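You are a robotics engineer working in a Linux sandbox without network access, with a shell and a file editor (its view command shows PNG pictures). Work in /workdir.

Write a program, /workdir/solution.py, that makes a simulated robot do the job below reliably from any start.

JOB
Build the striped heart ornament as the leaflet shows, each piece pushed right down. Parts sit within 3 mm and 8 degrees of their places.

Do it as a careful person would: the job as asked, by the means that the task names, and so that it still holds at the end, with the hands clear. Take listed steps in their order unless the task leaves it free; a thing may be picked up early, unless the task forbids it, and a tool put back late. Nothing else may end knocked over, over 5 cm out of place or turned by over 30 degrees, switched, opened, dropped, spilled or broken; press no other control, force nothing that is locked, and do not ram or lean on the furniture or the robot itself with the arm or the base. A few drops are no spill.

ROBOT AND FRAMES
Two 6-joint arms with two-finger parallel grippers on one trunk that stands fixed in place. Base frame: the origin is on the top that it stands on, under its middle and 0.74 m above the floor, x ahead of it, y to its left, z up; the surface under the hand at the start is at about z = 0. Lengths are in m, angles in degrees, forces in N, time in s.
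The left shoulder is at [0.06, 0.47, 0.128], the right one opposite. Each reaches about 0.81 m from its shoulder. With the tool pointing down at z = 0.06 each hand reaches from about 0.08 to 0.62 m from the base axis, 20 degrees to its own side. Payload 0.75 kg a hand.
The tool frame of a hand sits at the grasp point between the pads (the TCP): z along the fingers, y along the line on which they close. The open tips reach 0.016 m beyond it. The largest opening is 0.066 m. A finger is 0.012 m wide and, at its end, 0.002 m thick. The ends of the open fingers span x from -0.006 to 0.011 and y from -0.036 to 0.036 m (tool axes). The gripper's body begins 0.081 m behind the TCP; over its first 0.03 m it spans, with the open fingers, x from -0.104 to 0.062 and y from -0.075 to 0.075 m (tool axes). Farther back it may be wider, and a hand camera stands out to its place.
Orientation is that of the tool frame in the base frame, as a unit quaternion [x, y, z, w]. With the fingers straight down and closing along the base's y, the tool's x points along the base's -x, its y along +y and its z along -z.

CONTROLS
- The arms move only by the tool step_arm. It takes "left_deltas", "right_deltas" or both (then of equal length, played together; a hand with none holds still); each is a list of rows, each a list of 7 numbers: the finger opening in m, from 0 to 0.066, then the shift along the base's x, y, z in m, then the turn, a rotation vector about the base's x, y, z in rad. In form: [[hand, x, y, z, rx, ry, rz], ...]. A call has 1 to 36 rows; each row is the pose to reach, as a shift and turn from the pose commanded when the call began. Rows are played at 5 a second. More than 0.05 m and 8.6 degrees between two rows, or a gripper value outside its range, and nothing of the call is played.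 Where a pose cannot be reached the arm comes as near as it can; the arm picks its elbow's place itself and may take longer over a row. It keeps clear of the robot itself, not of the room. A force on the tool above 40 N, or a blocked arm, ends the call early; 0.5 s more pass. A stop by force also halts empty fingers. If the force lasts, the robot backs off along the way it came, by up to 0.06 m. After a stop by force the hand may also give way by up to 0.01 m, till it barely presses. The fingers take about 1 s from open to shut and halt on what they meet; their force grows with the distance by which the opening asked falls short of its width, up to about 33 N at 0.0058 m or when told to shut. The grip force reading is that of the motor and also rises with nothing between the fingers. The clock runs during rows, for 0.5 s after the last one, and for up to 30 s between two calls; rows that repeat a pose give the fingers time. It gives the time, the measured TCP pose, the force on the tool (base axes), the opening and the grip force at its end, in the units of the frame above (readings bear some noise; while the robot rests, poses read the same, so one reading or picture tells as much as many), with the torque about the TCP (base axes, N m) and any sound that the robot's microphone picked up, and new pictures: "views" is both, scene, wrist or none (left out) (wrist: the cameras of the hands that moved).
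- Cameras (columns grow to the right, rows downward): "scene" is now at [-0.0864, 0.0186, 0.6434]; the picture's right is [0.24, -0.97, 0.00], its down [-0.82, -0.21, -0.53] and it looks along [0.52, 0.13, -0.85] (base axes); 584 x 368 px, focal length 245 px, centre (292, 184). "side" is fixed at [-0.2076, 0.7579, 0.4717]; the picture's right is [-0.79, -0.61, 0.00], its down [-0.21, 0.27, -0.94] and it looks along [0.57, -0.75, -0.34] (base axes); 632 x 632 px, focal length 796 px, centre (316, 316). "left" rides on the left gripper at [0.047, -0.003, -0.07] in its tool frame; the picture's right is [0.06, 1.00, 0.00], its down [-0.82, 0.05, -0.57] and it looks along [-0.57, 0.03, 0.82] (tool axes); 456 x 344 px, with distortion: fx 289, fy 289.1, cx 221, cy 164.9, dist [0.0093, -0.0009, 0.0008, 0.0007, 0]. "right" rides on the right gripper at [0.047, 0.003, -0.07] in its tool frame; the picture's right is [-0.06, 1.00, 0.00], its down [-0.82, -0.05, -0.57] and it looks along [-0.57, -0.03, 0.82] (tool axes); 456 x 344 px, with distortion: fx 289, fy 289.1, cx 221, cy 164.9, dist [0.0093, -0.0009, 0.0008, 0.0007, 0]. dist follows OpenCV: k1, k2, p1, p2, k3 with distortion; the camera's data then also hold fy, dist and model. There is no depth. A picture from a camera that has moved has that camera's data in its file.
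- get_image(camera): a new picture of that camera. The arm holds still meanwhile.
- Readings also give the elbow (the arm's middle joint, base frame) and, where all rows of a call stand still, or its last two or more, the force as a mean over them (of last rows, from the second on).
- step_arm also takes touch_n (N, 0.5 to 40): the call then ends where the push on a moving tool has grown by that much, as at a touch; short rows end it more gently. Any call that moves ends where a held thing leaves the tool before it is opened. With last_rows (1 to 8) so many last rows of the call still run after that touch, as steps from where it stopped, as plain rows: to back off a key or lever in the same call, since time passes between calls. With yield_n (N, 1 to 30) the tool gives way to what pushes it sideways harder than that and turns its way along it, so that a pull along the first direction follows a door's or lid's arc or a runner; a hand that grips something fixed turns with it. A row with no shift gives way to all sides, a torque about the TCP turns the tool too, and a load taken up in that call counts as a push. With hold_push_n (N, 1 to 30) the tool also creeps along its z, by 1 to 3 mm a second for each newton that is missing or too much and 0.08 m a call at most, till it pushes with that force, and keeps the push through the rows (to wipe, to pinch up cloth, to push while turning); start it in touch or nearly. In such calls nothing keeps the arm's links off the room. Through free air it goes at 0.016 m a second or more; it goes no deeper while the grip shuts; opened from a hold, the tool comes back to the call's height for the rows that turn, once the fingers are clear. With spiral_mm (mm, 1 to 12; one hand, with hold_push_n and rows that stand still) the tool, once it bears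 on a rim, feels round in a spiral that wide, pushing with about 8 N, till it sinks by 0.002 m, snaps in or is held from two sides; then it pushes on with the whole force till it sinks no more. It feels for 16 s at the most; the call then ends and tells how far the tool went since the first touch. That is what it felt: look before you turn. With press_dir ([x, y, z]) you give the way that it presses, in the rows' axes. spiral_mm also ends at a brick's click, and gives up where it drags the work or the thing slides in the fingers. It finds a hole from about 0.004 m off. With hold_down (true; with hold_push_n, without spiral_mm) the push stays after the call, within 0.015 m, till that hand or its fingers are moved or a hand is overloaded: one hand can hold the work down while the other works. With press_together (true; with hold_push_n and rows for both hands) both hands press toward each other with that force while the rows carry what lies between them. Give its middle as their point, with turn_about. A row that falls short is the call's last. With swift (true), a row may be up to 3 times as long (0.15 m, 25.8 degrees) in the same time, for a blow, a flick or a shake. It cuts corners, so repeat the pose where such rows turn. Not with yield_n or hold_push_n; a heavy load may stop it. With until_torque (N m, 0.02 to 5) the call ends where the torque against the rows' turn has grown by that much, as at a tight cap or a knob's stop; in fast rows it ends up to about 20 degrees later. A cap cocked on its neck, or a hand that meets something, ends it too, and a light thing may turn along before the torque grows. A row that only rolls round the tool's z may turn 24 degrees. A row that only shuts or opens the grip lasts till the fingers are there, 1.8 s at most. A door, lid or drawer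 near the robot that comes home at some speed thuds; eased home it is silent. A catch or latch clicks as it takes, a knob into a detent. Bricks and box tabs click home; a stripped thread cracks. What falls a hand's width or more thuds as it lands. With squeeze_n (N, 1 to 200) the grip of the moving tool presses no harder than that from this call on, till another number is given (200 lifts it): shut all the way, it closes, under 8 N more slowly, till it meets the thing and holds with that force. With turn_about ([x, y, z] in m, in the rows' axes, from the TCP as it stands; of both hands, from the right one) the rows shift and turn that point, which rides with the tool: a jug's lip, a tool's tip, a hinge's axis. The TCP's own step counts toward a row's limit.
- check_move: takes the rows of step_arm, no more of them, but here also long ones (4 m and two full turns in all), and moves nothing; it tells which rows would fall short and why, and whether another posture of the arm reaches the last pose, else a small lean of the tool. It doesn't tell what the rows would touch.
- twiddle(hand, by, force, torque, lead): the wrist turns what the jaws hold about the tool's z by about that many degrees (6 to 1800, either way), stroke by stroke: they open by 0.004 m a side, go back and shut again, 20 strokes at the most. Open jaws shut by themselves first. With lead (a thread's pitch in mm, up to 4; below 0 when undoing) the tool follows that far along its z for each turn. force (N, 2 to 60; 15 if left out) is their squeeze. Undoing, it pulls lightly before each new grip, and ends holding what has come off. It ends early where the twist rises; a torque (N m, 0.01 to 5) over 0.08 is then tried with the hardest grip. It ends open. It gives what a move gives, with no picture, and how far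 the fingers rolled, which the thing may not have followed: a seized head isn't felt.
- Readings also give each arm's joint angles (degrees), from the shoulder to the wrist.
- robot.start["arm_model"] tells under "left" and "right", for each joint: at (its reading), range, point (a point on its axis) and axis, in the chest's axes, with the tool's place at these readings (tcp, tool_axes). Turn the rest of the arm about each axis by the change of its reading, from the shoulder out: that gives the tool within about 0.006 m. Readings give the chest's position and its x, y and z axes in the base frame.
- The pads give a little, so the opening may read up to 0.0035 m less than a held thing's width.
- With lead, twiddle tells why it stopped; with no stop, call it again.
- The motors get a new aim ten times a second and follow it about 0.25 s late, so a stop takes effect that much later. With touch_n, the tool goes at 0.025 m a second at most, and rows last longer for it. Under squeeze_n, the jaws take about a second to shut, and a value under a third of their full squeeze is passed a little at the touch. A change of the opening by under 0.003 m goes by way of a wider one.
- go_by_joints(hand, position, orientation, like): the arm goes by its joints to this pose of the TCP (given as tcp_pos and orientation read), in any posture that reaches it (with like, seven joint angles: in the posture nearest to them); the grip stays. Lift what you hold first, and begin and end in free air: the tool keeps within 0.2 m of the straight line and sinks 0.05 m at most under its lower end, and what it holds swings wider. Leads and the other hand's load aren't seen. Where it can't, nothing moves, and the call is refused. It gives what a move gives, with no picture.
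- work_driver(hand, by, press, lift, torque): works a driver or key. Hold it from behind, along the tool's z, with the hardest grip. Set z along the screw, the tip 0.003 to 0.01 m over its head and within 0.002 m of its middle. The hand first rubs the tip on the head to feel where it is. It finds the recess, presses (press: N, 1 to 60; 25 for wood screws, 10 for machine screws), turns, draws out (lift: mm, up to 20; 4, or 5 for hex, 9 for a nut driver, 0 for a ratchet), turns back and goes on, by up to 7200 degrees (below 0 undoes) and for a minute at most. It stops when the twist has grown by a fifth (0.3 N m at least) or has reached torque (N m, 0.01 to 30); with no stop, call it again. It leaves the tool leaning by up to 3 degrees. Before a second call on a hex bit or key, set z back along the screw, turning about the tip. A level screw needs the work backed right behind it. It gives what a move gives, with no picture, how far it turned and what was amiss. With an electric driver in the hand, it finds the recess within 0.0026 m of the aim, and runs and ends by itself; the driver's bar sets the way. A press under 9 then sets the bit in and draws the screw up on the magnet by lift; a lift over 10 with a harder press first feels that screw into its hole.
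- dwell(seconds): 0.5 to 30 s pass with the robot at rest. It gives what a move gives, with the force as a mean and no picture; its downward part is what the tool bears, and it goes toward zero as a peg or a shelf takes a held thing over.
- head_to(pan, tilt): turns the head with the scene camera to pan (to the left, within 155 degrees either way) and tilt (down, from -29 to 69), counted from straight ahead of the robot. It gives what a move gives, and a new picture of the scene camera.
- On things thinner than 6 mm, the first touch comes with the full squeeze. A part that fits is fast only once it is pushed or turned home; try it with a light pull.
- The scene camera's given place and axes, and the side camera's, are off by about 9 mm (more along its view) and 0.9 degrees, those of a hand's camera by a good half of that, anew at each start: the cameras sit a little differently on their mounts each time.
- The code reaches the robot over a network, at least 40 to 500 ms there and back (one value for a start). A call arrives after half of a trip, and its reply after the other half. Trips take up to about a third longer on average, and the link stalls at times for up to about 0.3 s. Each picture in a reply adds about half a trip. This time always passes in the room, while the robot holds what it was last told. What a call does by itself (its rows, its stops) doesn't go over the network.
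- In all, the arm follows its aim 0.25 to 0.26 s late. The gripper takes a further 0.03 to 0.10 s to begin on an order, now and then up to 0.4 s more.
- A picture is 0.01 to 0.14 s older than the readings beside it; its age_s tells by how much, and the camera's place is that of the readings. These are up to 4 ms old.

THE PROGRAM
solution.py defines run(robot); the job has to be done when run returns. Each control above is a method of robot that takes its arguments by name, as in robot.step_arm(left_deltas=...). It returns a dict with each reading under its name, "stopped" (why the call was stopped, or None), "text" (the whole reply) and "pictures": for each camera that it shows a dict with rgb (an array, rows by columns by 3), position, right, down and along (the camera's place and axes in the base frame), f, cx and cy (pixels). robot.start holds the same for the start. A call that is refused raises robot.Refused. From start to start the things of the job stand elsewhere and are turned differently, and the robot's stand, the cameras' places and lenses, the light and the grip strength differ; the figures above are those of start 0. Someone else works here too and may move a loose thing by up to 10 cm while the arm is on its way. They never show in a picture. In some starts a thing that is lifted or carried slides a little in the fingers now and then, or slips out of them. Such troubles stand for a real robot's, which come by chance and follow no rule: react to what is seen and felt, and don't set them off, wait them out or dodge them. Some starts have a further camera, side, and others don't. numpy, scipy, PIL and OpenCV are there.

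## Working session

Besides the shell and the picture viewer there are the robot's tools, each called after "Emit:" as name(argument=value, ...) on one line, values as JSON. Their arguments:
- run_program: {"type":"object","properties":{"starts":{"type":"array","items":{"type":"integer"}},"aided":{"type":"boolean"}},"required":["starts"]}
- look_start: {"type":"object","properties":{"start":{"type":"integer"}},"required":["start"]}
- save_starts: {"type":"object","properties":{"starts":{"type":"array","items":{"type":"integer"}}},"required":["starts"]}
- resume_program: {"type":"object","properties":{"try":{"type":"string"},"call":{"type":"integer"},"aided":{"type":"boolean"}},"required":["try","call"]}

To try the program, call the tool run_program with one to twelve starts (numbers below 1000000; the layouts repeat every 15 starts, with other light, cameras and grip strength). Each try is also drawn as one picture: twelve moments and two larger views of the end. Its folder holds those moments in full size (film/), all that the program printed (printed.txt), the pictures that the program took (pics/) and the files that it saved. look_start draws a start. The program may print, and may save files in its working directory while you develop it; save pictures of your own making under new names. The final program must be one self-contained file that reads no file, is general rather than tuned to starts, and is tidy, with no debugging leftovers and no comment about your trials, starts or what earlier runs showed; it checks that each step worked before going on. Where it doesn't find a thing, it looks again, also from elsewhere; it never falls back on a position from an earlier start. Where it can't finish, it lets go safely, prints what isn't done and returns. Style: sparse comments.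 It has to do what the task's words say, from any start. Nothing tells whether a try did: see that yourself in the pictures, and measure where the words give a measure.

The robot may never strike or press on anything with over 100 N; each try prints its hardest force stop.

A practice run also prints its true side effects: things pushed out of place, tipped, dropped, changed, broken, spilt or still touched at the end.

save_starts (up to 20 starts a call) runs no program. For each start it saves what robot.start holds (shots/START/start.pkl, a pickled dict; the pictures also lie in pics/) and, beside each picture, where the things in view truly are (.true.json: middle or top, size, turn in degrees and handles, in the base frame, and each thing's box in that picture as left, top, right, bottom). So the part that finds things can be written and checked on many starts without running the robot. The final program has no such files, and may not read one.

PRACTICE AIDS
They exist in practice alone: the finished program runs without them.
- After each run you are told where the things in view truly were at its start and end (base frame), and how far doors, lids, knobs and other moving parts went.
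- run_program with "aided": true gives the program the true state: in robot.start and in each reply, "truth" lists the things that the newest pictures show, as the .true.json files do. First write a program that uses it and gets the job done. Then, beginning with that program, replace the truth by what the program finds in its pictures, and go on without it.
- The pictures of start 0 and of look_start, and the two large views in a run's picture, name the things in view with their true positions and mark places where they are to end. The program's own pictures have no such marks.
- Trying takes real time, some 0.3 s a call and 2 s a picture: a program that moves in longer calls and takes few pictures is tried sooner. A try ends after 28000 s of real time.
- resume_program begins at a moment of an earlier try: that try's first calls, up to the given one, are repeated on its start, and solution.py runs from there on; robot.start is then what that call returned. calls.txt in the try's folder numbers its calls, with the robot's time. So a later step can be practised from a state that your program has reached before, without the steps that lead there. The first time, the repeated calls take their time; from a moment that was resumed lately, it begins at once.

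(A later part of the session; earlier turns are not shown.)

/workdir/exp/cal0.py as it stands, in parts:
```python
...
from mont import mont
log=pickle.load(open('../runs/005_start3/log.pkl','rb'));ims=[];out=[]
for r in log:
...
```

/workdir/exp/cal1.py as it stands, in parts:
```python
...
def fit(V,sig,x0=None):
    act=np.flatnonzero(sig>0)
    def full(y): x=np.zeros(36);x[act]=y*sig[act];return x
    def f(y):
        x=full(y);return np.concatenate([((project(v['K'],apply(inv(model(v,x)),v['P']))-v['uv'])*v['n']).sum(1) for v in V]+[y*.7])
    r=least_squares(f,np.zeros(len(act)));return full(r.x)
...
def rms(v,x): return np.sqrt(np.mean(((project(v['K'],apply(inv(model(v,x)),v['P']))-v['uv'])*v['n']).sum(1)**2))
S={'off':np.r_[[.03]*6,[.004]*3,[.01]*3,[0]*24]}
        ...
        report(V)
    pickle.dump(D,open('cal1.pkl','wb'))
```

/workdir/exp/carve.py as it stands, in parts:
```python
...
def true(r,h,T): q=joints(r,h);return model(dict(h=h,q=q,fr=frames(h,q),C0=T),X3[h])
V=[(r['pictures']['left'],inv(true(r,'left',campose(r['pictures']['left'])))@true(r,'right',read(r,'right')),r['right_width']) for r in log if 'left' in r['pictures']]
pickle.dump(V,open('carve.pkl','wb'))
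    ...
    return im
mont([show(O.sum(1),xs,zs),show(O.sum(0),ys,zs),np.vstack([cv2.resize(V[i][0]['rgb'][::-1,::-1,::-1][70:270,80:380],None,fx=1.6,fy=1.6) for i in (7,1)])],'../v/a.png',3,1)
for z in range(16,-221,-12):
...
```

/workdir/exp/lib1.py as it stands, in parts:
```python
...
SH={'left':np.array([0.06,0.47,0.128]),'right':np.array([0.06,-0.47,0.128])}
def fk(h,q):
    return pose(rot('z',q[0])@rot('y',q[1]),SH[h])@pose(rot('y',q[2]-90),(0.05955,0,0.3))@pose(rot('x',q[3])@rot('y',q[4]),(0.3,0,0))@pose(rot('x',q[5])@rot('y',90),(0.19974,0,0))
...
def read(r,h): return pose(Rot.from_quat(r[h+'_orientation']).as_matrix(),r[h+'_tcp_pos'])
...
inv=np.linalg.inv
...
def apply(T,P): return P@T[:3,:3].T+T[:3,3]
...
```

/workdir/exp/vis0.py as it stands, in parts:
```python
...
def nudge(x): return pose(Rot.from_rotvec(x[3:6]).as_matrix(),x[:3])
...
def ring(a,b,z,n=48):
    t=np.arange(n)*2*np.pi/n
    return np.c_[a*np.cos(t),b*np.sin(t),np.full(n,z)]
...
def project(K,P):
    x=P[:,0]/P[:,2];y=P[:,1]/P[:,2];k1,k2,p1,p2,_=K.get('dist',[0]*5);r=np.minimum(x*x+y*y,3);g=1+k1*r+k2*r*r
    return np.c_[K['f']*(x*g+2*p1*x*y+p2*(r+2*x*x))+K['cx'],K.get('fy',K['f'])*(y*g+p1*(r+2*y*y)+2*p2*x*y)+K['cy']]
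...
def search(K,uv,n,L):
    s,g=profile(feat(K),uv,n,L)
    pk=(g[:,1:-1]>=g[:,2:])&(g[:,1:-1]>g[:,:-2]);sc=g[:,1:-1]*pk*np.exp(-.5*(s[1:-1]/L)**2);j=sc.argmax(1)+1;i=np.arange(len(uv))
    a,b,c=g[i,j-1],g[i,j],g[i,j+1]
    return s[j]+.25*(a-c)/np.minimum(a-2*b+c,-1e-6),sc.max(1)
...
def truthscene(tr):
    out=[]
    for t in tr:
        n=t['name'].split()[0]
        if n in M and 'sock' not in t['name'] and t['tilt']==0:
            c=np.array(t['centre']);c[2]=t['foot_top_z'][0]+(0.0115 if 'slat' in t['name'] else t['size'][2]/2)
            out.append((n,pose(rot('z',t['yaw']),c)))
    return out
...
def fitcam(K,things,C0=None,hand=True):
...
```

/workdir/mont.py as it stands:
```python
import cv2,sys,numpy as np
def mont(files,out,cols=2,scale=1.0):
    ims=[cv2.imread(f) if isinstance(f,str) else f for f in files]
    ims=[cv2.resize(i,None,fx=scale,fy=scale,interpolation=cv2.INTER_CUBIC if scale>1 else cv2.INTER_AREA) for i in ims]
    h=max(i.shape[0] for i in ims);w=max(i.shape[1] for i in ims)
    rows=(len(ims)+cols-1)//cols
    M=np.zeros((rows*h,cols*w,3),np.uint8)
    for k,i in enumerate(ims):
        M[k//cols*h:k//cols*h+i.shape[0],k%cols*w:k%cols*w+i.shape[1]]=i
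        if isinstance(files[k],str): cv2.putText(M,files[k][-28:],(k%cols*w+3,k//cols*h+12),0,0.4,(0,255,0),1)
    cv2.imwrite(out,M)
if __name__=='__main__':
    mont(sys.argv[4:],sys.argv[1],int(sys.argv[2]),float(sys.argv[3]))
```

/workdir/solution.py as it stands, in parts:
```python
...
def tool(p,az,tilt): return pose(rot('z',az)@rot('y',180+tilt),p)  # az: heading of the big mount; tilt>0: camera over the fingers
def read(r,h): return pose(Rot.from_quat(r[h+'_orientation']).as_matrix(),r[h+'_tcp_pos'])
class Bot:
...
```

```bash
cd /workdir/exp; cat > col.py <<'E'
from cal1 import *
sys.path.append('..')
D=pickle.load(open('cal1.pkl','rb'));log=[r for r in pickle.load(open('../runs/005_start3/log.pkl','rb')) if r['hand'] in r['pictures']]
X=pickle.load(open('x3.pkl','rb'))
for mode in('cam','tcp','fk'):
    V=[dict(v) for v in D[:22]];X0=inv(read(log[0],'left'))@V[0]['C0']
    for v,r in zip(V,log):
        if mode!='cam': v['C0']=(read(r,'left') if mode=='tcp' else fk('left',v['q']))@X0
    x=fit(V,S['base']);print(mode,np.array([rms(v,x) for v in V]))
W=np.full((700,1400,3),255,np.uint8);col={'purple':(160,0,120),'blue':(255,80,0),'white':(200,200,0),'teal':(0,150,0),'pink':(255,0,255),'red':(0,0,255),'cast':(0,0,0),'wooden':(0,140,255),'wood':(150,200,220)}
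st={};refs=[]
for s in range(30):
    P=pickle.load(open(f'../shots/{s}/start.pkl','rb'))['pictures']
    for c in('scene','side'):
        if c not in P: continue
        K=P[c];th=truthscene(__import__('json').load(open(f'../shots/{s}/pics/000_{c}.true.json'))['things'])
        C,e,n=fitcam(K,th,hand=False)
        if e>.6: continue
        L=np.log(cv2.GaussianBlur(K['rgb'].astype(np.float32),(0,0),.7)+8);F=np.dstack([L[...,0]-L[...,1],L[...,2]-L[...,1],L.mean(2)])
        def at(Pw):
            uv=project(K,apply(inv(C),Pw)).round().astype(int);uv=uv[((uv>=0)&(uv<F.shape[1::-1])).all(1)];return F[uv[:,1],uv[:,0]]
        w=at(np.random.rand(300,3)*[.3,.6,0]+[.2,-.3,.009]);w=w[w[:,0]-w[:,1]>.3];ref=np.median(w,0);refs.append(ref)
        A=[('wood',w[:15])]
        for n,T in th:
            if n in col:
                p=np.random.rand(8,3)*[12,8,0]+[10,-4,11.5];p[:,0]*=np.resize([1,-1],8)
                if n=='wooden': p=ring(12.5,12.5,17,8)
                else: p[5:,2]=-8
                A.append((n,at(apply(T,p/1000))))
        for n,f in A:
            f=f[f[:,2]-ref[2]>-.75] if n in('white','cast','pink','wooden') else f
            st.setdefault(n,[]).extend(np.c_[f[:,:2],f-ref])
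            for k,g in enumerate((f,f-ref+[.25,-.4,0])):
                for u in g: cv2.circle(W,(int(700*k+300+u[0]*260),int(420-u[1]*400)),1,col[n],-1)
print(np.mean(refs,0),np.std(refs,0),np.min(refs,0),np.max(refs,0))
for n in st: print(n,np.median(st[n],0),np.subtract(*np.percentile(st[n],[84,16],axis=0))/2)
for k in(0,1):
    for u in np.arange(-1,1.5,.2): W[::4,int(700*k+300+u*260)]=128 if abs(u)>.01 else 0
for u in np.arange(-.6,1,.2): W[int(420-u*400),::4 if abs(u)>.01 else 1]=128
cv2.imwrite('../v/a.png',W)
E
python3 col.py
```

```text
cam [0.28 0.3  0.12 0.06 0.13 0.21 0.15 0.1  0.14 0.15 0.34 0.25 0.25 0.2  0.17 0.17 0.22 0.22 1.19 0.48 0.4  0.25]
tcp [0.31 0.25 0.1  0.13 0.13 0.16 0.13 0.25 0.31 0.35 0.56 0.26 0.28 0.23 0.15 0.24 0.27 0.26 1.19 0.54 0.36 0.4 ]
fk [0.45 0.17 0.33 0.16 0.39 0.23 0.14 0.19 0.36 0.3  0.34 0.43 0.25 0.56 0.43 0.71 0.4  0.5  1.27 0.53 0.6  0.37]
[ 0.2  -0.32  4.76] [0.04 0.03 0.16] [ 0.05 -0.39  4.41] [ 0.3  -0.25  5.16]
wood [ 0.21 -0.32 -0.   -0.    0.  ] [0.05 0.05 0.02 0.03 0.15]
wooden [ 0.13 -0.23 -0.07  0.09  0.31] [0.04 0.04 0.02 0.03 0.09]
purple [ 0.31  0.43  0.11  0.77 -0.27] [0.06 0.12 0.03 0.11 0.35]
blue [-0.17  0.28 -0.38  0.61 -0.1 ] [0.06 0.05 0.04 0.03 0.37]
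white [ 0.02 -0.04 -0.19  0.28  0.52] [0.05 0.04 0.03 0.03 0.35]
pink [0.33 0.03 0.12 0.36 0.26] [0.06 0.05 0.04 0.04 0.24]
red [ 1.05  0.12  0.85  0.44 -0.42] [0.07 0.04 0.05 0.02 0.19]
cast [ 0.01 -0.03 -0.19  0.29 -0.02] [0.04 0.04 0.01 0.01 0.06]
teal [-0.68  0.   -0.89  0.33 -0.14] [0.06 0.04 0.05 0.03 0.33]
```

View /workdir/v/a.png

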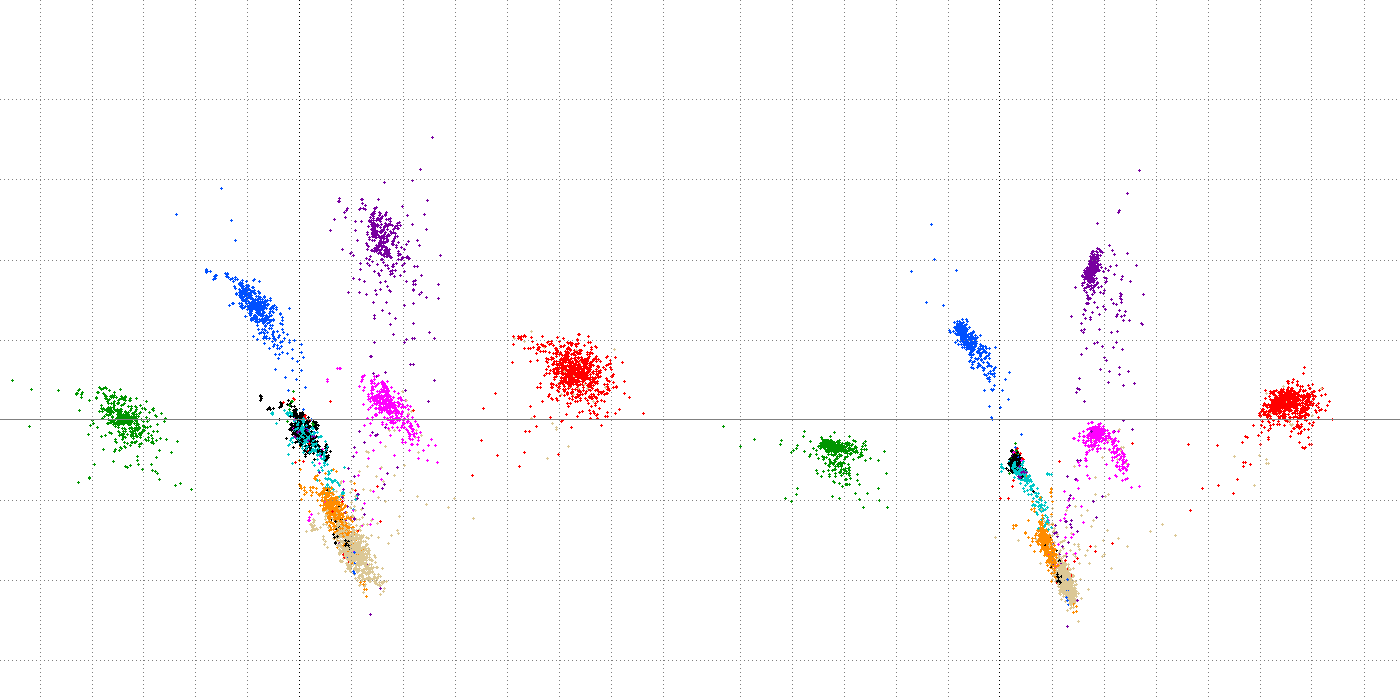

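```bash
cd /workdir/exp; df -h /workdir | tail -1; cat > fing.py <<'E'
from vis0 import *
import sys;sys.path.append('..')
from mont import mont
X0={'left':nudge(np.r_[.0473,-.003,-.0705,np.radians([-28.084,-26.426,83.58])]),'right':nudge(np.r_[.0473,.003,-.0705,np.radians([-26.886,-28.539,90.162])])}
V=[]
for s in range(30):
    P=pickle.load(open(f'../shots/{s}/start.pkl','rb'))['pictures']
    for h in SH: V.append([P[h],h,.066,len(V)])
for r in pickle.load(open('../runs/006_start3/log.pkl','rb'))[:6]:
    if 'left' in r['pictures'] and r['left_width']>.01: V.append([r['pictures']['left'],'left',r['left_width'],6])
t=np.linspace(.12,.9,10)[:,None]
def pts(g,w):
    A,B,A2,B2=np.array([[g[0],g[6],16],[g[1],g[6],16],[g[2],g[3],-16],[g[4],g[5],-16]])/1000;B1=B+[0,g[7]/1000,0]
    P=np.r_[A+(B-A)*t[1:-1:2],A+(A2-A)*t,B1+(B2-B1)*t]+[0,w/2,0];D=np.repeat([B-A,A-A2,B2-B1],[4,10,10],0)
    return np.r_[P,P*[1,-1,1]],np.r_[D,-D*[1,-1,1]]
g=np.array([-3.5,8.5,-15,0,20,14,0,2.]);x=np.zeros((60,6));sg=np.r_[[.003]*3,[.006]*3]
for L in(40,25,12,5,3,2):
    Ms=[]
    for K,h,w,k in V:
        P,D=pts(g,w);T=inv(X0[h]@nudge(x[k]));uv=project(K,apply(T,P));d=project(K,apply(T,P+D*.01))-uv;d/=np.linalg.norm(d,axis=1)[:,None];n=np.c_[d[:,1],-d[:,0]]
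        if L>6:
            s=np.arange(-L-8,L+9);Q=(uv[:,None]+s[None,:,None]*n[:,None]).astype(np.float32);p=cv2.remap((K['rgb'].max(2)<85).astype(np.float32),Q[...,0],Q[...,1],1,borderMode=1)
            c=p.cumsum(1);st=np.abs(2*c[:,8:-8]-c[:,:-16]-c[:,16:])*np.exp(-.5*(s[8:-8]/L)**2);o=s[8:-8][st.argmax(1)]+.5
        else: o=search(K,uv,n,L)[0]
        Ms.append((uv+o[:,None]*n,n))
    def res(g,xk,i):
        K,h,w,k=V[i];return ((project(K,apply(inv(X0[h]@nudge(xk)),pts(g,w)[0]))-Ms[i][0])*Ms[i][1]).sum(1)
    for it in range(3):
        H=np.diag(np.r_[[1e-2]*8,np.tile(1/sg**2,60)]);b=-H@np.r_[np.zeros(8),x.ravel()];R=[]
        for i,(K,h,w,k) in enumerate(V):
            r=res(g,x[k],i);J=np.array([(res(g+e[:8]*1e-3,x[k]+e[8:]*1e-6,i)-r)/(1e-3 if j<8 else 1e-6) for j,e in enumerate(np.eye(14))]).T
            W=1/(1+(r/(L/4))**2)/(L/3)**2;ix=np.r_[:8,8+6*k:14+6*k];H[np.ix_(ix,ix)]+=J.T@(J*W[:,None]);b[ix]-=J.T@(W*r);R.append(r)
        d=np.linalg.solve(H,b);g+=d[:8];x+=d[8:].reshape(60,6)
print(g);R=np.array(R);print(np.median(np.abs(R),1).max(),np.median(R,0));print(x.mean(0)*1000,x.std(0)*1000,np.abs(x).max(0)*1000)
print(x[6:8,:3]*1000,np.degrees(x[6:8,3:]))
print(sorted(int(np.percentile(K['rgb'][230:260,10:30].max(2),90)) for K,*_ in V)[-5:])
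E
python3 fing.py
```

```text
/dev/vda        252G  1.8G   80G   3% /
[ -1.1    8.84 -11.95   2.92  15.41  15.38   0.09   1.89]
0.25361989057683754 [-0.03 -0.01  0.    0.02 -0.05 -0.02 -0.01  0.   -0.03  0.01 -0.   -0.    0.02  0.06  0.01  0.   -0.   -0.02  0.03 -0.02  0.02 -0.04  0.    0.01  0.01 -0.02  0.02  0.06  0.02  0.04  0.02  0.01 -0.
  0.02 -0.   -0.01 -0.   -0.    0.02 -0.04  0.02  0.    0.02  0.01  0.03  0.02  0.01  0.01]
[ 0.36 -0.14  0.13 -0.07  0.19  1.56] [2.75 3.05 5.88 3.56 2.9  5.7 ] [ 7.84  6.56 12.82  7.93  7.52 20.9 ]
[[1.95 0.67 7.13]
 [0.41 2.67 0.5 ]] [[-0.33 -0.43 -0.42]
 [ 0.03 -0.14 -0.18]]
[169, 170, 173, 182, 187]
```

```bash
cd /workdir; mkdir -p src dev; cat > src/a_geometry.py <<'E'
"""Builds the striped heart ornament.

Wire models of the parts are fitted to every picture. One filter estimates the parts' poses
together with the errors of the arms and cameras, and all moves are planned in that estimate.
Poses are 4 x 4 matrices in metres, angles are in degrees, and shapes are drawn in millimetres.
"""
import itertools
from collections import namedtuple
from functools import cached_property

import cv2
import numpy as np
from scipy.spatial import ConvexHull

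MM = 0.001
DEG = np.pi / 180
HANDS = ("left", "right")
OTHER = {"left": "right", "right": "left"}
SIDE = {"left": 1, "right": -1}
norm = np.linalg.norm


class Setback(Exception):
    """A step did not work and has to be tried anew."""


# ---------------------------------------------------------------- poses

def shift(x=0.0, y=0.0, z=0.0):
    T = np.eye(4)
    T[:3, 3] = x, y, z
    return T


def turn(axis, angle):
    i, j = {"x": (1, 2), "y": (2, 0), "z": (0, 1)}[axis]
    T = np.eye(4)
    T[i, i] = T[j, j] = np.cos(angle * DEG)
    T[j, i] = np.sin(angle * DEG)
    T[i, j] = -T[j, i]
    return T


def nudge(twist):
    T = shift(*twist[:3])
    T[:3, :3] = cv2.Rodrigues(np.array(twist[3:], float))[0]
    return T


def twist_of(T):
    return np.r_[T[:3, 3], cv2.Rodrigues(T[:3, :3].copy())[0].ravel()]


def angle_between(A, B):
    return np.arccos(np.clip((np.sum(A[:3, :3] * B[:3, :3]) - 1) / 2, -1, 1)) / DEG


def distance(A, B):
    return norm(A[:3, 3] - B[:3, 3])


def heading(T):
    return np.arctan2(T[1, 0], T[0, 0]) / DEG


def inv(T):
    U = np.eye(4)
    U[:3, :3] = T[:3, :3].T
    U[:3, 3] = -T[:3, 3] @ T[:3, :3]
    return U


def apply(T, points):
    return points @ T[:3, :3].T + T[:3, 3]


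def adjoint(T):
    A = np.zeros((6, 6))
    A[:3, :3] = A[3:, 3:] = T[:3, :3]
    A[:3, 3:] = np.cross(T[:3, 3], T[:3, :3].T).T
    return A


def between(A, B, share):
    return A @ nudge(share * twist_of(inv(A) @ B))


def unit(v):
    return v / np.maximum(norm(v, axis=-1, keepdims=True), 1e-12)


def spread(x, y, z, roll, pitch, yaw):
    return np.r_[np.array([x, y, z]) * MM, np.array([roll, pitch, yaw]) * DEG]


def sigmoid(x):
    return 0.5 + 0.5 * np.tanh(x / 2)


# ---------------------------------------------------------------- shapes

def rectangle(a, b, z, x=0, y=0):
    return np.array([[x + a, y + b, z], [x - a, y + b, z], [x - a, y - b, z], [x + a, y - b, z]], float)


def oval(a, b, z, corners=32):
    t = np.arange(corners) * 2 * np.pi / corners
    return np.c_[a * np.cos(t), b * np.sin(t), np.full(corners, z)]


def box(xs, ys, zs):
    return np.array(list(itertools.product(xs, ys, zs)), float)


class Solid:
    """The convex hull of some corners."""

    def __init__(self, *corners):
        self.corners = np.concatenate(corners) * MM
        hull = ConvexHull(self.corners)
        low, high = self.corners.min(0), self.corners.max(0)
        bounds = np.r_[np.c_[np.eye(3), -high], np.c_[-np.eye(3), low]]
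        self.planes = np.unique(np.r_[hull.equations, bounds].round(6), axis=0)
        self.triangles = self.corners[hull.simplices]
        self.centre = (low + high) / 2
        self.radius = norm(self.corners - self.centre, axis=1).max()

    def skin(self, spacing):
        points = []
        for a, b, c in self.triangles:
            n = int(3 * max(norm(a - b), norm(b - c), norm(c - a)) / spacing) + 1
            i, j = np.triu_indices(n + 1)
            points.append(a + np.outer(i / n, b - a) + np.outer(1 - j / n, c - a))
        points = np.concatenate(points)
        keep = np.unique((points / spacing).round(), axis=0, return_index=True)[1]
        return np.r_[self.corners, points[keep]]

    def gap(self, points):
        return (points @ self.planes[:, :3].T + self.planes[:, 3]).max(1)

    def blocks(self, eye, points, margin):
        height = self.planes[:, :3] @ eye + self.planes[:, 3] - margin
        slope = (points - eye) @ self.planes[:, :3].T + 1e-12
        t = -height / slope
        return np.where(slope < 0, t, 0).max(1) < np.where(slope > 0, t, 1).min(1)


BODY, HOLE, TRIM = range(3)


class Shape:
    """Solids, and points along their edges with the normals and widths of the two faces there."""

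    def __init__(self, rests=(np.eye(4),), twins=(np.eye(4), turn("z", 180)), step=2.5):
        self.rests, self.twins, self.step = rests, twins, step
        self.solids, self.edges = [], []

    def edge(self, a, b, faces, widths, outward, kind):
        count = max(1, round(norm(b - a) / (self.step if norm(b - a) > 15 else 1.5)))
        sharp = kind == HOLE or faces[0] @ faces[1] < 0.8
        rest = np.r_[unit(b - a), faces[0], faces[1], unit(outward), np.array(widths) * MM, sharp, kind]
        self.edges += [np.r_[(a + (b - a) * (k + 0.5) / count) * MM, rest] for k in range(count)]

    def loft(self, A, B, kind=BODY, caps=(True, True)):
        centre = (A.mean(0) + B.mean(0)) / 2
        up = unit(B.mean(0) - centre)
        N = unit(np.cross(np.roll(A, -1, 0) - A, B - A))
        N *= np.sign(((A - centre) * N).sum(1))[:, None]
        sides = norm(np.roll(A, -1, 0) - A, axis=1)
        for i in range(len(A)):
            for ring, cap, there in ((A, -up, caps[0]), (B, up, caps[1])):
                if there:
                    across = unit(N[i - 1] - up * (N[i - 1] @ up))
                    widths = norm(B[i] - A[i]), np.ptp(ring @ across)
                    self.edge(ring[i - 1], ring[i], (N[i - 1], cap), widths, N[i - 1] + cap, kind)
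            self.edge(A[i], B[i], (N[i - 1], N[i]), sides[[i - 1, i]], N[i - 1] + N[i], kind)
        self.solids.append(Solid(A, B))
        return self

    def hole(self, rim):
        face = np.array([0, 0, np.sign(rim[0, 2])])
        for a, b in zip(np.roll(rim, 1, 0), rim):
            self.edge(a, b, (face, face), (12, 12), rim.mean(0) - (a + b) / 2, HOLE)
        return self

    @cached_property
    def table(self):
        return np.array(self.edges)

    @cached_property
    def stretch(self):
        """Numbers the stretches of edge whose points share their errors."""
        key = np.c_[self.table[:, :3] / (16 * self.step * MM), 1.4 * self.table[:, 12:15], self.table[:, 18]]
        return np.unique(key.round() + 0, axis=0, return_inverse=True)[1].ravel()

    @cached_property
    def corners(self):
        return np.concatenate([solid.corners for solid in self.solids])

    @cached_property
    def skin(self):
        return np.concatenate([solid.skin(8 * MM) for solid in self.solids])

    @cached_property
    def radius(self):
        return norm(self.corners, axis=1).max()

    def foot(self, T):
        return apply(T, self.corners)[:, 2].min()


def slat_shape(bottom, top, tenons=False):
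    shape = Shape(rests=[turn("x", a) for a in (0, 90, 180)])
    shape.loft(rectangle(bottom / 2, 11, -11.5), rectangle(top / 2, 11, 11.5)).hole(rectangle(6.5, 6.5, -11.5))
    if not tenons:
        return shape.hole(rectangle(6.5, 6.5, 11.5))
    for x in (-42, 42):
        shape.loft(rectangle(12, 4, 11.5, x), rectangle(12, 4, 21.5, x), TRIM)
        shape.loft(rectangle(12, 4, 21.5, x), rectangle(10, 2, 23.5, x), TRIM, (False, True))
    return shape


def lobe_shape():
    t = np.linspace(0, np.pi, 25)
    arc = np.c_[41.5 * np.cos(t), np.full(25, -11), 40 * np.sin(t) - 20]
    return Shape(rests=[turn("x", a) for a in (0, 90)]).loft(arc, arc + [0, 22, 0])


def upright_twins(step):
    return [turn("z", a) @ turn("x", b) for b in (0, 180) for a in range(0, 360, step)]


def dowel_shape():
    shape = Shape(rests=[np.eye(4), turn("y", 90)], twins=upright_twins(90))
    shape.loft(rectangle(6, 6, -78.5), rectangle(6, 6, 78.5))
    for end in (-1, 1):
        shape.loft(rectangle(6, 6, 78.5 * end), rectangle(4, 4, 80.5 * end), caps=(False, True))
    return shape


def spool_shape():
    shape = Shape(rests=[np.eye(4), turn("y", 90)], twins=upright_twins(30))
    for radius, low, high in ((16, -17, -8), (12, -8, 8), (16, 8, 17)):
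        shape.loft(oval(radius, radius, low), oval(radius, radius, high))
    return shape.hole(oval(8.9, 8.9, 17)).hole(oval(8.9, 8.9, -17))


def leaflet_shape():
    shape = Shape(twins=[np.eye(4)], step=10)
    sheet = np.array([[0, -210, 0], [0, 210, 0], [191, 210, 264], [191, -210, 264]], float)
    shape.loft(sheet, sheet + [1.6, 0, -1.2])
    shape.solids.append(Solid(sheet + [2, 0, 0], box([193], (-210, 210), [0])))
    return shape


def finger_shape(side):
    """A finger whose pad lies at y = 0, with the edges that its own camera sees."""
    mirror = np.array([1.0, side, 1])
    shape = Shape()
    shape.solids.append(Solid(*[mirror * ring for ring in (
        box((-3, 9), (0, 2.5), [16]), box((-15, 18), (2, 16), [-16]),
        box((-27, 30), (4, 27), [-50]), box((-22, 24), (4, 29), [-72]))]))
    for a, b, outward in (((-1.1, 0.1, 16), (8.8, 0.1, 16), (0, -1, 0)),
                          ((-1.1, 0.1, 16), (-12, 2.9, -16), (-1, -1, 0)),
                          ((8.8, 2, 16), (15.4, 15.4, -16), (1, 0, 0))):
        faces = np.array([[0, 0, 1], [0, 0, -1]])
        shape.edge(mirror * a, mirror * b, faces, (10, 10), mirror * outward, BODY)
    return shape


BOARD_TOP = 9 * MM
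BOARD = Shape(step=10).loft(rectangle(360, 150, 0), rectangle(360, 150, 9), TRIM)
HOLDER = Shape(twins=upright_twins(90)).loft(rectangle(20, 20, -10), rectangle(20, 20, 10))
BASE = Shape().loft(oval(80, 55, -16, 64), oval(80, 55, 16, 64)).hole(rectangle(6.2, 6.2, 16))
LEAFLET = leaflet_shape()
FINGERS = {side: finger_shape(side) for side in (1, -1)}
E
cat > src/b_kinematics.py <<'E'
# ---------------------------------------------------------------- arm geometry

SHOULDER = {hand: shift(0.06, 0.47 * SIDE[hand], 0.128) for hand in HANDS}
UPPER_ARM = (0.05955, 0.3)
FOREARM = 0.3
WRIST = 0.19974
JOINT_AXES = "zyyxyx"
LINKS = [np.eye(4), np.eye(4), shift(UPPER_ARM[0], 0, UPPER_ARM[1]) @ turn("y", -90),
         shift(0.2), shift(FOREARM - 0.2), shift(0.105)]
FLANGE = shift(WRIST - 0.105) @ turn("y", 90)
LINK_MASS = np.array([0, 0.79, 0.32, 0.41, 0.115, 0.6])
LINK_CENTRE = np.array([[0, 0, 0], [20, 0, 226], [105, 0, 0], [51, 0, 0], [47, 0, 10], [8, 0, 25]]) * MM
JOINT_LOW = np.array([-130, -60, 20, -150, 14, -170])
JOINT_HIGH = np.array([130, 67, 165, 150, 122, 170])

PAD = shift(3.5 * MM, 0, 9 * MM)
PALM = [Solid(box((-27, 31), (-77, 77), (-72, -100))),
        Solid(box((-40, 30), (-32, 32), (-80, -225))),
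        Solid(box([-105], (-23, 23), [-95]), box([-115], (-23, 23), [-117]), box([-75], (-23, 23), [-137]),
              box([-38], (-23, 23), (-112, -132))),
        Solid(box((42, 62), (-10, 10), (-70, -92)), box([25], (-6, 6), (-80, -92)))]


def joint_frames(hand, q):
    T, frames = SHOULDER[hand], []
    for link, axis, angle in zip(LINKS, JOINT_AXES, q):
        T = T @ link @ turn(axis, angle)
        frames.append(T)
    return np.array(frames)


def tool_at(hand, q):
    return joint_frames(hand, q)[-1] @ FLANGE


def joints_for(hand, T):
    """The elbow-up posture for a tool pose; a pose out of reach gives a straight elbow."""
    wrist = T[:3, 3] - WRIST * T[:3, 2] - SHOULDER[hand][:3, 3]
    a, b, span = np.hypot(*UPPER_ARM), FOREARM, norm(wrist)
    lean = np.arctan2(np.hypot(*wrist[:2]), wrist[2])
    upper = lean - np.arccos(np.clip((a * a + span * span - b * b) / (2 * a * span), -1, 1))
    lower = (lean + np.arccos(np.clip((b * b + span * span - a * a) / (2 * b * span), -1, 1))) / DEG
    waist = np.arctan2(wrist[1], wrist[0]) / DEG
    shoulder = (upper - np.arctan2(*UPPER_ARM)) / DEG
    R = turn("y", 90 - lower) @ turn("z", -waist) @ T @ turn("y", -90)
    hand_angles = np.arctan2([R[1, 0], np.hypot(R[1, 0], R[2, 0]), R[0, 1]], [-R[2, 0], R[0, 0], R[0, 2]])
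    return np.r_[waist, shoulder, lower - shoulder, hand_angles / DEG]


def joint_margin(q):
    return np.minimum(q - JOINT_LOW, JOINT_HIGH - q).min()


def joint_screws(hand, q):
    """Each joint's twist in the base frame, and the torque of gravity about it."""
    frames = joint_frames(hand, q)
    points = frames[:, :3, 3]
    axes = np.array([T[:3, "xyz".index(axis)] for T, axis in zip(frames, JOINT_AXES)])
    centres = np.array([apply(T, c) for T, c in zip(frames, LINK_CENTRE)])
    moments = np.array([LINK_MASS[i:] @ (centres[i:] - points[i]) for i in range(6)])
    return points, axes, (np.cross(moments, [0, 0, -9.81]) * axes).sum(1)


def hand_solids(T, opening):
    fingers = [(shape.solids[0], T @ shift(y=side * opening / 2)) for side, shape in FINGERS.items()]
    return fingers + [(solid, T) for solid in PALM]


LIMBS = {1: Solid(box((-30, 30), (-45, 45), [0]), box((-30, 85), (-45, 45), [325])),
         2: Solid(box((-25, 320), (-42, 42), (-30, 30)))}


def limb_solids(hand, q):
    frames = joint_frames(hand, q)
    return [(solid, frames[joint]) for joint, solid in LIMBS.items()]


class Reading:
    """An arm's pose and opening as its motors tell them."""

    def __init__(self, hand, tool, opening=0.0):
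        self.hand, self.tool, self.opening = hand, tool, opening
        self.q = joints_for(hand, tool)

    @cached_property
    def screws(self):
        return joint_screws(self.hand, self.q)


def read_tool(reply, hand):
    quaternion = unit(np.array(reply[hand + "_orientation"]))
    rotation = 2 * np.arctan2(norm(quaternion[:3]), quaternion[3]) * unit(quaternion[:3])
    return nudge(np.r_[reply[hand + "_tcp_pos"], rotation])


def read_camera(picture):
    u, _, v = np.linalg.svd(np.c_[picture["right"], picture["down"], picture["along"]])
    T = shift(*picture["position"])
    T[:3, :3] = u @ v
    return T
E
cat > src/c_vision.py <<'E'
# ---------------------------------------------------------------- pictures

# log(red / green) and log(blue / green) against the bench's wood, in the light and in the shade
PAINTS = {"purple": ((0.11, 0.8), (0.16, 0.6)), "blue": ((-0.38, 0.61), (-0.29, 0.5)),
          "pink": ((0.12, 0.36), (0.22, 0.28)), "red": ((0.87, 0.44), (0.65, 0.38)),
          "teal": ((-0.9, 0.33), (-0.65, 0.28)), "grey": ((-0.2, 0.3), (-0.13, 0.21)),
          "wood": ((-0.06, 0.08), (0.07, -0.09))}

Outline = namedtuple("Outline", "points pixels normals rim kind stretch")


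def sample(image, pixels, method=cv2.INTER_LINEAR):
    pixels = pixels.astype(np.float32)
    return cv2.remap(image, pixels[..., 0], pixels[..., 1], method, borderMode=cv2.BORDER_REPLICATE)


class View:
    """A picture, with the readings of both arms at that moment."""

    def __init__(self, camera, picture, readings):
        self.camera, self.picture, self.readings = camera, picture, readings
        self.rgb = np.asarray(picture["rgb"], np.float32)
        self.size = np.array(self.rgb.shape[1::-1])
        self.read = read_camera(picture)
        self.focal = np.array([picture["f"], picture.get("fy", picture["f"])])
        self.middle = np.array([picture["cx"], picture["cy"]])
        self.lens = picture.get("dist", np.zeros(5))
        self.covered = np.zeros(self.rgb.shape[:2], np.uint8)
        self.maps = {}

    def shrunk(self, factor):
        rgb = cv2.resize(self.rgb, None, fx=1 / factor, fy=1 / factor, interpolation=cv2.INTER_AREA)
        view = View(self.camera, dict(self.picture, rgb=rgb), self.readings)
        view.focal, view.middle = self.focal / factor, (self.middle + 0.5) / factor - 0.5
        view.covered = cv2.resize(self.covered, tuple(view.size), interpolation=cv2.INTER_NEAREST)
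        return view

    def project(self, points):
        x, y = (points[:, :2] / np.maximum(points[:, 2:], 2 * MM)).T
        k1, k2, p1, p2, k3 = self.lens
        r = x * x + y * y
        radial = r * (k1 + r * (k2 + r * k3))
        bend = np.stack([x * radial + 2 * p1 * x * y + p2 * (r + 2 * x * x),
                         y * radial + 2 * p2 * x * y + p1 * (r + 2 * y * y)], 1)
        return (np.stack([x, y], 1) + bend * (r < 2.5)[:, None]) * self.focal + self.middle

    def shows(self, pixels, border=3):
        inside = ((pixels > border) & (pixels < self.size - 1 - border)).all(-1)
        x, y = np.moveaxis(np.clip(pixels, 0, self.size - 1).astype(int), -1, 0)
        return inside & (self.covered[y, x] == 0)

    def cover(self, solids, margin):
        mask = np.zeros_like(self.covered)
        for solid, T in solids:
            corners = apply(T, solid.corners)
            corners = corners[corners[:, 2] > 2 * MM]
            if len(corners) > 2:
                cv2.fillConvexPoly(mask, cv2.convexHull(self.project(corners).round().astype(np.int32)), 1)
        self.covered = cv2.dilate(mask, np.ones((2 * margin + 1,) * 2, np.uint8))

    @cached_property
    def channels(self):
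        mix = np.array([[0.33, 0.33, 0.33], [1, -1, 0], [0.5, 0.5, -1]], np.float32)
        return cv2.GaussianBlur(self.rgb, (0, 0), 0.7) @ mix.T

    @cached_property
    def tones(self):
        r, g, b = np.moveaxis(np.log(cv2.GaussianBlur(self.rgb, (0, 0), 0.7) + 8), 2, 0)
        tones = np.dstack([r - g, b - g, (r + g + b) / 3])
        wood = tones[(r - b > 0.25) & (g - b > 0.15) & (r - g < 0.45)]
        return tones - (np.median(wood, 0) if len(wood) > 0.02 * r.size else np.float32([0.2, -0.32, 4.76]))

    @cached_property
    def paint_distances(self):
        distances = {}
        for name, (lit, shaded) in PAINTS.items():
            u, v = self.tones[..., 0] - lit[0], self.tones[..., 1] - lit[1]
            du, dv = shaded[0] - lit[0], shaded[1] - lit[1]
            t = np.clip((u * du + v * dv) / (du * du + dv * dv), 0, 1)
            distances[name] = np.hypot(u - t * du, v - t * dv)
        return distances

    def likeness(self, colour):
        """How much each pixel looks like the colour, from 0 to 1."""
        if colour not in self.maps:
            red, blue, light = np.moveaxis(self.tones, 2, 0)
            if colour in PAINTS:
                others = np.min([d for name, d in self.paint_distances.items() if name != colour], 0)
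                value = sigmoid((np.minimum(others, 0.35) - self.paint_distances[colour]) / 0.03)
            elif colour == "black":
                value = sigmoid((-0.5 - light) / 0.1)
            elif colour == "stone":
                value = self.likeness("grey") * sigmoid((light + 0.8) / 0.1)
            elif colour == "white":
                value = self.likeness("stone") * (0.4 + 0.6 * sigmoid((light - 0.15) / 0.06))
            else:
                pale = sigmoid((0.5 * light + blue - red - 0.1) / 0.08)
                value = pale * sigmoid((0.13 - self.paint_distances["wood"]) / 0.02)
            self.maps[colour] = value.astype(np.float32)
        return self.maps[colour]

    @cached_property
    def ridges(self):
        """Edge strength from 0 to 1 for eight directions of the edge's normal."""
        gx, gy = (cv2.Sobel(self.channels, -1, *d) / 8 for d in ((1, 0), (0, 1)))
        across = [norm(gx * np.cos(a) + gy * np.sin(a), axis=2) for a in np.arange(8) * np.pi / 8]
        strength = np.array([np.maximum(across[k] - across[k - 4], 0) for k in range(8)], np.float32)
        return strength / (strength + 5)

    def outline(self, shape, T, screens=(), clip=True):
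        """The visible edge points of a shape; its pose and the screens' are in the camera's frame."""
        table, eye = shape.table, inv(T)[:3, 3]
        sight = eye - table[:, :3]
        sight *= self.focal[0] / (sight * sight).sum(1, keepdims=True)
        a, b = ((sight * table[:, 6 + 3 * k:9 + 3 * k]).sum(1) * table[:, 15 + k] for k in (0, 1))
        rim = a * b < 0
        index = np.flatnonzero(rim | (table[:, 17] > 0) & (np.minimum(a, b) > 3))
        points = apply(T, table[index, :3])
        keep = points[:, 2] > 0.02
        if clip:
            keep &= self.shows(self.project(points))
        index, points = index[keep], points[keep]
        rays, keep = unit(points), np.ones(len(index), bool)
        own = [(solid, T, -0.2 * MM, 0) for solid in shape.solids if len(shape.solids) > 1]
        for solid, U, margin, short in own + [(solid, U, 0.7 * MM, 6 * MM) for solid, U in screens]:
            centre = apply(U, solid.centre)
            near = keep & (centre @ centre - (rays @ centre) ** 2 < (solid.radius + MM) ** 2)
            if near.any():
                V = inv(U)
                keep[near] = ~solid.blocks(V[:3, 3], apply(V, points[near] - short * rays[near]), margin)
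        index, points = index[keep], points[keep]
        pixels = self.project(points)
        along, out = (self.project(points + 1e-4 * table[index, k:k + 3] @ T[:3, :3].T) - pixels for k in (3, 12))
        normals = unit(along[:, ::-1] * [1, -1])
        normals *= np.where((normals * out).sum(1) < 0, -1, 1)[:, None]
        return Outline(points, pixels, normals, rim[index], table[index, 18], shape.stretch[index])

    def across(self, image, line, steps, method=cv2.INTER_LINEAR):
        pixels = line.pixels[:, None] + steps[:, None] * line.normals[:, None]
        aside = line.normals[:, None, ::-1] * [1, -1]
        return sum(sample(image, pixels + k * aside, method) for k in (-1, 0, 1)) / 3

    def colour_steps(self, line, colour, reach):
        """How far along each normal the colour ends, and whether it does."""
        depth = 5
        steps = np.arange(-int(reach) - depth, int(reach) + depth + 1.0)
        total = self.across(self.likeness(colour), line, steps).cumsum(1)
        drop = (2 * total[:, depth:-depth] - total[:, :-2 * depth] - total[:, 2 * depth:]) / depth
        steps = steps[depth:-depth] + 0.5
        drop *= np.exp(-0.5 * (steps / reach) ** 2)
        moves = steps[drop.argmax(1)]
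        seen = self.shows(line.pixels + moves[:, None] * line.normals)
        return moves, (drop.max(1) > 0.25) & line.rim & (line.kind == BODY) & seen

    def edge_steps(self, line, colour, reach):
        """How far along each normal the nearest fitting edge lies, and whether there is one."""
        steps = np.arange(-int(2 * reach) - 4, int(2 * reach) + 5) / 2
        profile = self.across(self.channels, line, steps, cv2.INTER_CUBIC)
        change = profile[:, 4:-2] - profile[:, 2:-4]
        slope = norm(change, axis=2)
        before, here, after = slope[:, :-2], slope[:, 1:-1], slope[:, 2:]
        like = self.across(self.likeness(colour), line, steps)
        inside, outside = like[:, :-8], like[:, 8:]
        fitting = 0.25 + np.where(line.rim[:, None], np.maximum(inside - outside, 0), inside * outside)
        if colour in ("pale", "white"):
            fitting[~line.rim] = 1
        fitting[line.kind == TRIM] = 1
        fitting[line.kind == HOLE] = change[line.kind == HOLE, 1:-1, 0] < 0
        steps = steps[4:-4]
        peaks = (here > before) & (here >= after) & (here > 2.5)
        merit = peaks * here * fitting * np.exp(-0.5 * (steps / reach) ** 2)
        best = np.arange(len(merit)), merit.argmax(1)
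        bend = np.minimum(before[best] - 2 * here[best] + after[best], -1e-6)
        found = merit[best] > 0
        return (steps[best[1]] + 0.25 * (before[best] - after[best]) / bend) * found, found

    def agreement(self, line, colour, offsets):
        """How well an outline agrees with the picture when moved by each of some pixel offsets."""
        def at(pixels):
            x, y = np.moveaxis(np.clip(pixels + 0.5, 0, self.size - 1).astype(int), -1, 0)
            return y, x

        def contrast(image, which):
            step = 1.5 * line.normals[which]
            return image[at(pixels[:, which] - step)] - image[at(pixels[:, which] + step)]

        pixels = line.pixels + offsets[:, None]
        direction = np.round(np.arctan2(line.normals[:, 1], line.normals[:, 0]) * 8 / np.pi).astype(int) % 8
        merit = self.ridges[(direction, *at(pixels))]
        rim, hole = line.rim & (line.kind == BODY), line.kind == HOLE
        merit[:, rim] = 0.4 * merit[:, rim] + 0.6 * contrast(self.likeness(colour), rim)
        merit[:, hole] = 0.4 * merit[:, hole] + 0.6 * np.clip(1.5 * contrast(self.tones[..., 2], hole), -1, 1)
        weights = np.where(rim | hole, 1, 0.4)
        return np.where(self.shows(pixels, 1), merit, 0.2) @ weights / max(weights.sum(), 1)
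E
cat > src/d_world.py <<'E'
# ---------------------------------------------------------------- estimate

ARM_SPREAD = np.r_[np.array([0.7, 0.7, 0.7, 2.5, 2.5, 2.5]) * DEG,      # joint zeros
                   np.array([0.01, 0.15, 0.2, 0.6, 0.6, 0.6]) * DEG,    # sag for each N m
                   np.array([0.01, 0.1, 0.1, 0.2, 0.2, 0.5]) * DEG,     # play
                   spread(8, 8, 5, 0.7, 0.7, 0.7)]                      # foot
SLACK_SPREAD = np.array([0.03, 0.03, 0.03, 0.08, 0.08, 0.15]) * DEG
MOUNT_SPREAD = spread(3, 3, 6, 0.4, 0.4, 0.5)
LOOSE = spread(5, 5, 5, 6, 7, 5)
FLAT = spread(6, 6, 0.1, 0.05, 0.05, 5)
BENCH = np.array([[-0.05, -0.62], [0.66, 0.62]])

Sighting = namedtuple("Sighting", "count share")


class Thing:
    """Something with a shape and a pose: in the base frame, or in the frame of the hand that has it."""

    def __init__(self, name, shape, colour):
        self.name, self.shape, self.colour = name, shape, colour
        self.pose = self.hand = None
        self.built = False


class World:
    """An iterated Kalman filter over the things' poses and the errors of the arms and cameras."""

    def __init__(self, things, start):
        self.things = things
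        self.readings = {h: Reading(h, read_tool(start, h), start[h + "_width"]) for h in HANDS}
        self.last_q = {hand: self.readings[hand].q for hand in HANDS}
        self.mounts = {hand: [] for hand in HANDS}
        spreads = {("mount", "scene"): 2 * MOUNT_SPREAD}
        for hand in HANDS:
            spreads.update({("arm", hand): ARM_SPREAD, ("slack", hand): SLACK_SPREAD, ("mount", hand): MOUNT_SPREAD})
        spreads.update({thing: LOOSE for thing in things})
        ends = np.cumsum([len(s) for s in spreads.values()])
        self.slots = {key: slice(end - len(s), end) for (key, s), end in zip(spreads.items(), ends)}
        self.spreads = spreads
        self.mean = np.zeros(ends[-1])
        self.cov = np.diag(np.concatenate(list(spreads.values())) ** 2)

    def take(self, reply):
        """Takes in the readings of a reply and returns its views."""
        pictures = {name: p for name, p in reply.get("pictures", {}).items() if ("mount", name) in self.slots}
        for hand in HANDS:
            if hand + "_tcp_pos" in reply:
                self.readings[hand] = Reading(hand, read_tool(reply, hand), reply[hand + "_width"])
            if hand in pictures:
                # a camera's place is read more finely than the tool's
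                camera, reading = read_camera(pictures[hand]), self.readings[hand]
                self.mounts[hand].append(twist_of(inv(reading.tool) @ camera))
                self.readings[hand] = Reading(hand, camera @ inv(self.read_mount(hand)), reading.opening)
        return [View(name, picture, dict(self.readings)) for name, picture in pictures.items()]

    def read_mount(self, hand):
        return nudge(np.mean(self.mounts[hand][:12], 0))

    def mount(self, hand):
        return self.read_mount(hand) @ nudge(self.mean[self.slots["mount", hand]])

    def forget(self, key, deviations):
        slot = self.slots[key]
        self.cov[slot, :] = self.cov[:, slot] = 0
        self.loosen(key, deviations)

    def loosen(self, key, deviations, about=np.eye(4)):
        slot, noise = self.slots[key], np.diag(deviations ** 2)
        self.cov[slot, slot] += adjoint(about) @ noise @ adjoint(about).T if len(noise) == 6 else noise

    def put(self, thing, pose, deviations, hand=None):
        thing.pose, thing.hand = pose, hand
        self.spreads[thing] = deviations
        self.forget(thing, deviations)

    def put_on(self, thing, support, relative, deviations):
        """Places a thing relative to another, so that it shares that one's error."""
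        self.put(thing, support.pose @ relative, np.zeros(6))
        F = np.eye(len(self.mean))
        F[self.slots[thing], self.slots[support]] = adjoint(inv(relative))
        self.cov = F @ self.cov @ F.T
        self.spreads[thing] = deviations
        self.loosen(thing, deviations)

    def true_tool(self, reading, x):
        """Where the tool is for the state x, and the twists by which the state moves it."""
        points, axes, torque = reading.screws
        arm, slack = self.slots["arm", reading.hand], self.slots["slack", reading.hand]
        gains = np.array([np.ones(6), torque, np.tanh(torque / 0.02)])
        errors = (gains * x[arm][:18].reshape(3, 6)).sum(0) + x[slack]
        T = SHOULDER[reading.hand] @ nudge(x[arm][18:]) @ inv(SHOULDER[reading.hand])
        for point, axis, error in zip(points, axes, errors):
            T = T @ nudge(np.r_[point, axis * error]) @ shift(*-point)
        J = np.zeros((6, len(x)))
        J[:, slack] = np.c_[np.cross(points, axes), axes].T
        J[:, arm] = np.hstack([J[:, slack] * gain for gain in gains] + [adjoint(SHOULDER[reading.hand])])
        return T @ reading.tool, J

    def tool(self, hand):
        return self.true_tool(self.readings[hand], self.mean)[0]

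    def joints(self, hand, T):
        """The joint readings at which the tool truly has the pose T."""
        read = T
        for _ in range(3):
            read = read @ inv(self.true_tool(Reading(hand, read), self.mean)[0]) @ T
        return joints_for(hand, read)

    def pose(self, thing):
        return self.tool(thing.hand) @ thing.pose if thing.hand else thing.pose

    def known(self):
        return [thing for thing in self.things if thing.pose is not None]

    def layout(self, view, x):
        """Poses and their derivatives for the hands, the camera and the things."""
        frames = {hand: self.true_tool(view.readings[hand], x) for hand in HANDS}
        frames[None] = np.eye(4), np.zeros((6, len(x)))

        def riding(hand, pose, key):
            T, J = frames[hand][0] @ pose @ nudge(x[self.slots[key]]), frames[hand][1].copy()
            J[:, self.slots[key]] = adjoint(T)
            return T, J

        hand = view.camera if view.camera in HANDS else None
        mount = inv(view.readings[hand].tool) @ view.read if hand else view.read
        frames["camera"] = riding(hand, mount, ("mount", view.camera))
        frames.update({thing: riding(thing.hand, thing.pose, thing) for thing in self.known()})
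        return frames

    def camera(self, view):
        return self.layout(view, self.mean)["camera"][0]

    def mask_arms(self, view):
        frames = self.layout(view, self.mean)
        solids = []
        for hand, reading in view.readings.items():
            parts = hand_solids(frames[hand][0], reading.opening)
            solids += parts[:2] if hand == view.camera else parts + limb_solids(hand, reading.q)
        view.cover([(solid, inv(frames["camera"][0]) @ T) for solid, T in solids], 2)

    def outline(self, view, thing, frames):
        eye = inv(frames["camera"][0])
        screens = [(solid, eye @ frames[other][0]) for other in self.known()
                   if other is not thing and other.shape is not BOARD for solid in other.shape.solids]
        return view.outline(thing.shape, eye @ frames[thing][0], screens)

    def solve(self, view, subjects):
        """Fits the state to a view; subjects(frames) gives (outline, colour, derivative) for each thing."""
        x, prior = self.mean.copy(), np.linalg.inv(self.cov)
        information, reach, finishing = prior, 60.0, 2
        while finishing:
            frames = self.layout(view, x)
            camera, camera_J = frames["camera"]
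            terms = []
            for line, colour, J in subjects(frames):
                if len(line.points) < 4:
                    continue
                p = line.points
                pull = np.c_[line.normals, -(line.normals * p[:, :2]).sum(1) / p[:, 2]] * view.focal[0] / p[:, 2:]
                rows, A = np.c_[pull, np.cross(p, pull)], adjoint(inv(camera)) @ (J - camera_J)
                doubt = np.sqrt(((rows @ (A @ self.cov @ A.T)) * rows).sum(1).max())
                span = min(reach, 1.5 + 3 * doubt)
                coarse = span > 6 and colour != "pale"
                moves, found = (view.colour_steps if coarse else view.edge_steps)(line, colour, span)
                shared = np.bincount(line.stretch, found)[line.stretch]
                bias = 0.04 + (0.08 * MM * view.focal[0] / p[:, 2]) ** 2
                weights = found / (0.15 + shared * bias) / max(1, span / 3) ** 2
                terms.append((rows, A, moves, weights, span))
            step = np.zeros(len(x))
            for sharpness in (1, 3, 4):
                information, gradient = prior.copy(), prior @ (self.mean - x)
                for rows, A, moves, weights, span in terms:
                    weights = weights / (1 + ((moves - rows @ (A @ step)) * sharpness / span) ** 2)
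                    information += A.T @ (rows.T @ (rows * weights[:, None])) @ A
                    gradient += A.T @ (rows.T @ (weights * moves))
                step = np.linalg.solve(information, gradient)
            x += step
            reach = max(2, 0.65 * max([term[-1] for term in terms], default=0))
            finishing -= reach == 2
        cov = np.linalg.inv(information)
        return x, (cov + cov.T) / 2

    def accept(self, x, cov):
        for thing in self.known():
            thing.pose = thing.pose @ nudge(x[self.slots[thing]])
        for thing in self.things:
            x[self.slots[thing]] = 0
        self.mean, self.cov = x, cov

    def fit(self, view, things):
        """The best state for a view, and how much of each thing's outline bears it out."""
        x, cov = self.solve(view, lambda f: [(self.outline(view, t, f), t.colour, f[t][1]) for t in things])
        frames, sightings = self.layout(view, x), {}
        for thing in things:
            line = self.outline(view, thing, frames)
            if len(line.points) >= 4:
                moves, found = view.edge_steps(line, thing.colour, 2)
                found &= np.abs(moves) < 1.2
                if thing.colour in PAINTS:
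                    painted = view.across(view.likeness(thing.colour), line, np.array([-4.0, -2, 2])).max(1)
                    found &= (painted > 0.3) | (line.kind != BODY)
                sightings[thing] = Sighting(len(found), found.mean())
        return x, cov, sightings

    def see_fingers(self, view):
        def fingers(frames):
            tool, J = frames[view.camera]
            T, half = inv(frames["camera"][0]) @ tool, view.readings[view.camera].opening / 2
            return [(view.outline(shape, T @ shift(y=side * half)), "black", J) for side, shape in FINGERS.items()]

        view.covered[:] = 0
        self.accept(*self.solve(view, fingers))

    def age_slack(self, view):
        for hand, reading in view.readings.items():
            slot = self.slots["slack", hand]
            kept = 0.97 * np.exp(-norm(reading.q - self.last_q[hand]) / 25)
            unloaded = np.abs(reading.screws[2]) < 0.03
            self.mean[slot] *= kept
            self.cov[slot, :] *= kept
            self.cov[:, slot] *= kept
            self.loosen(("slack", hand), SLACK_SPREAD * (1 + 1.5 * unloaded) * np.sqrt(1 - kept ** 2))
            self.last_q[hand] = reading.q

    def see(self, view):
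        """Updates the estimate from the things that a view bears out."""
        self.age_slack(view)
        self.mask_arms(view)
        x, cov, sightings = self.fit(view, self.known())
        agreeing = [thing for thing, sighting in sightings.items() if sighting.share > 0.5]
        if len(agreeing) < len(sightings):
            x, cov, again = self.fit(view, agreeing)
            sightings.update(again)
        self.accept(x, cov)
        return sightings

    def search(self, view, thing, stances, area=BENCH):
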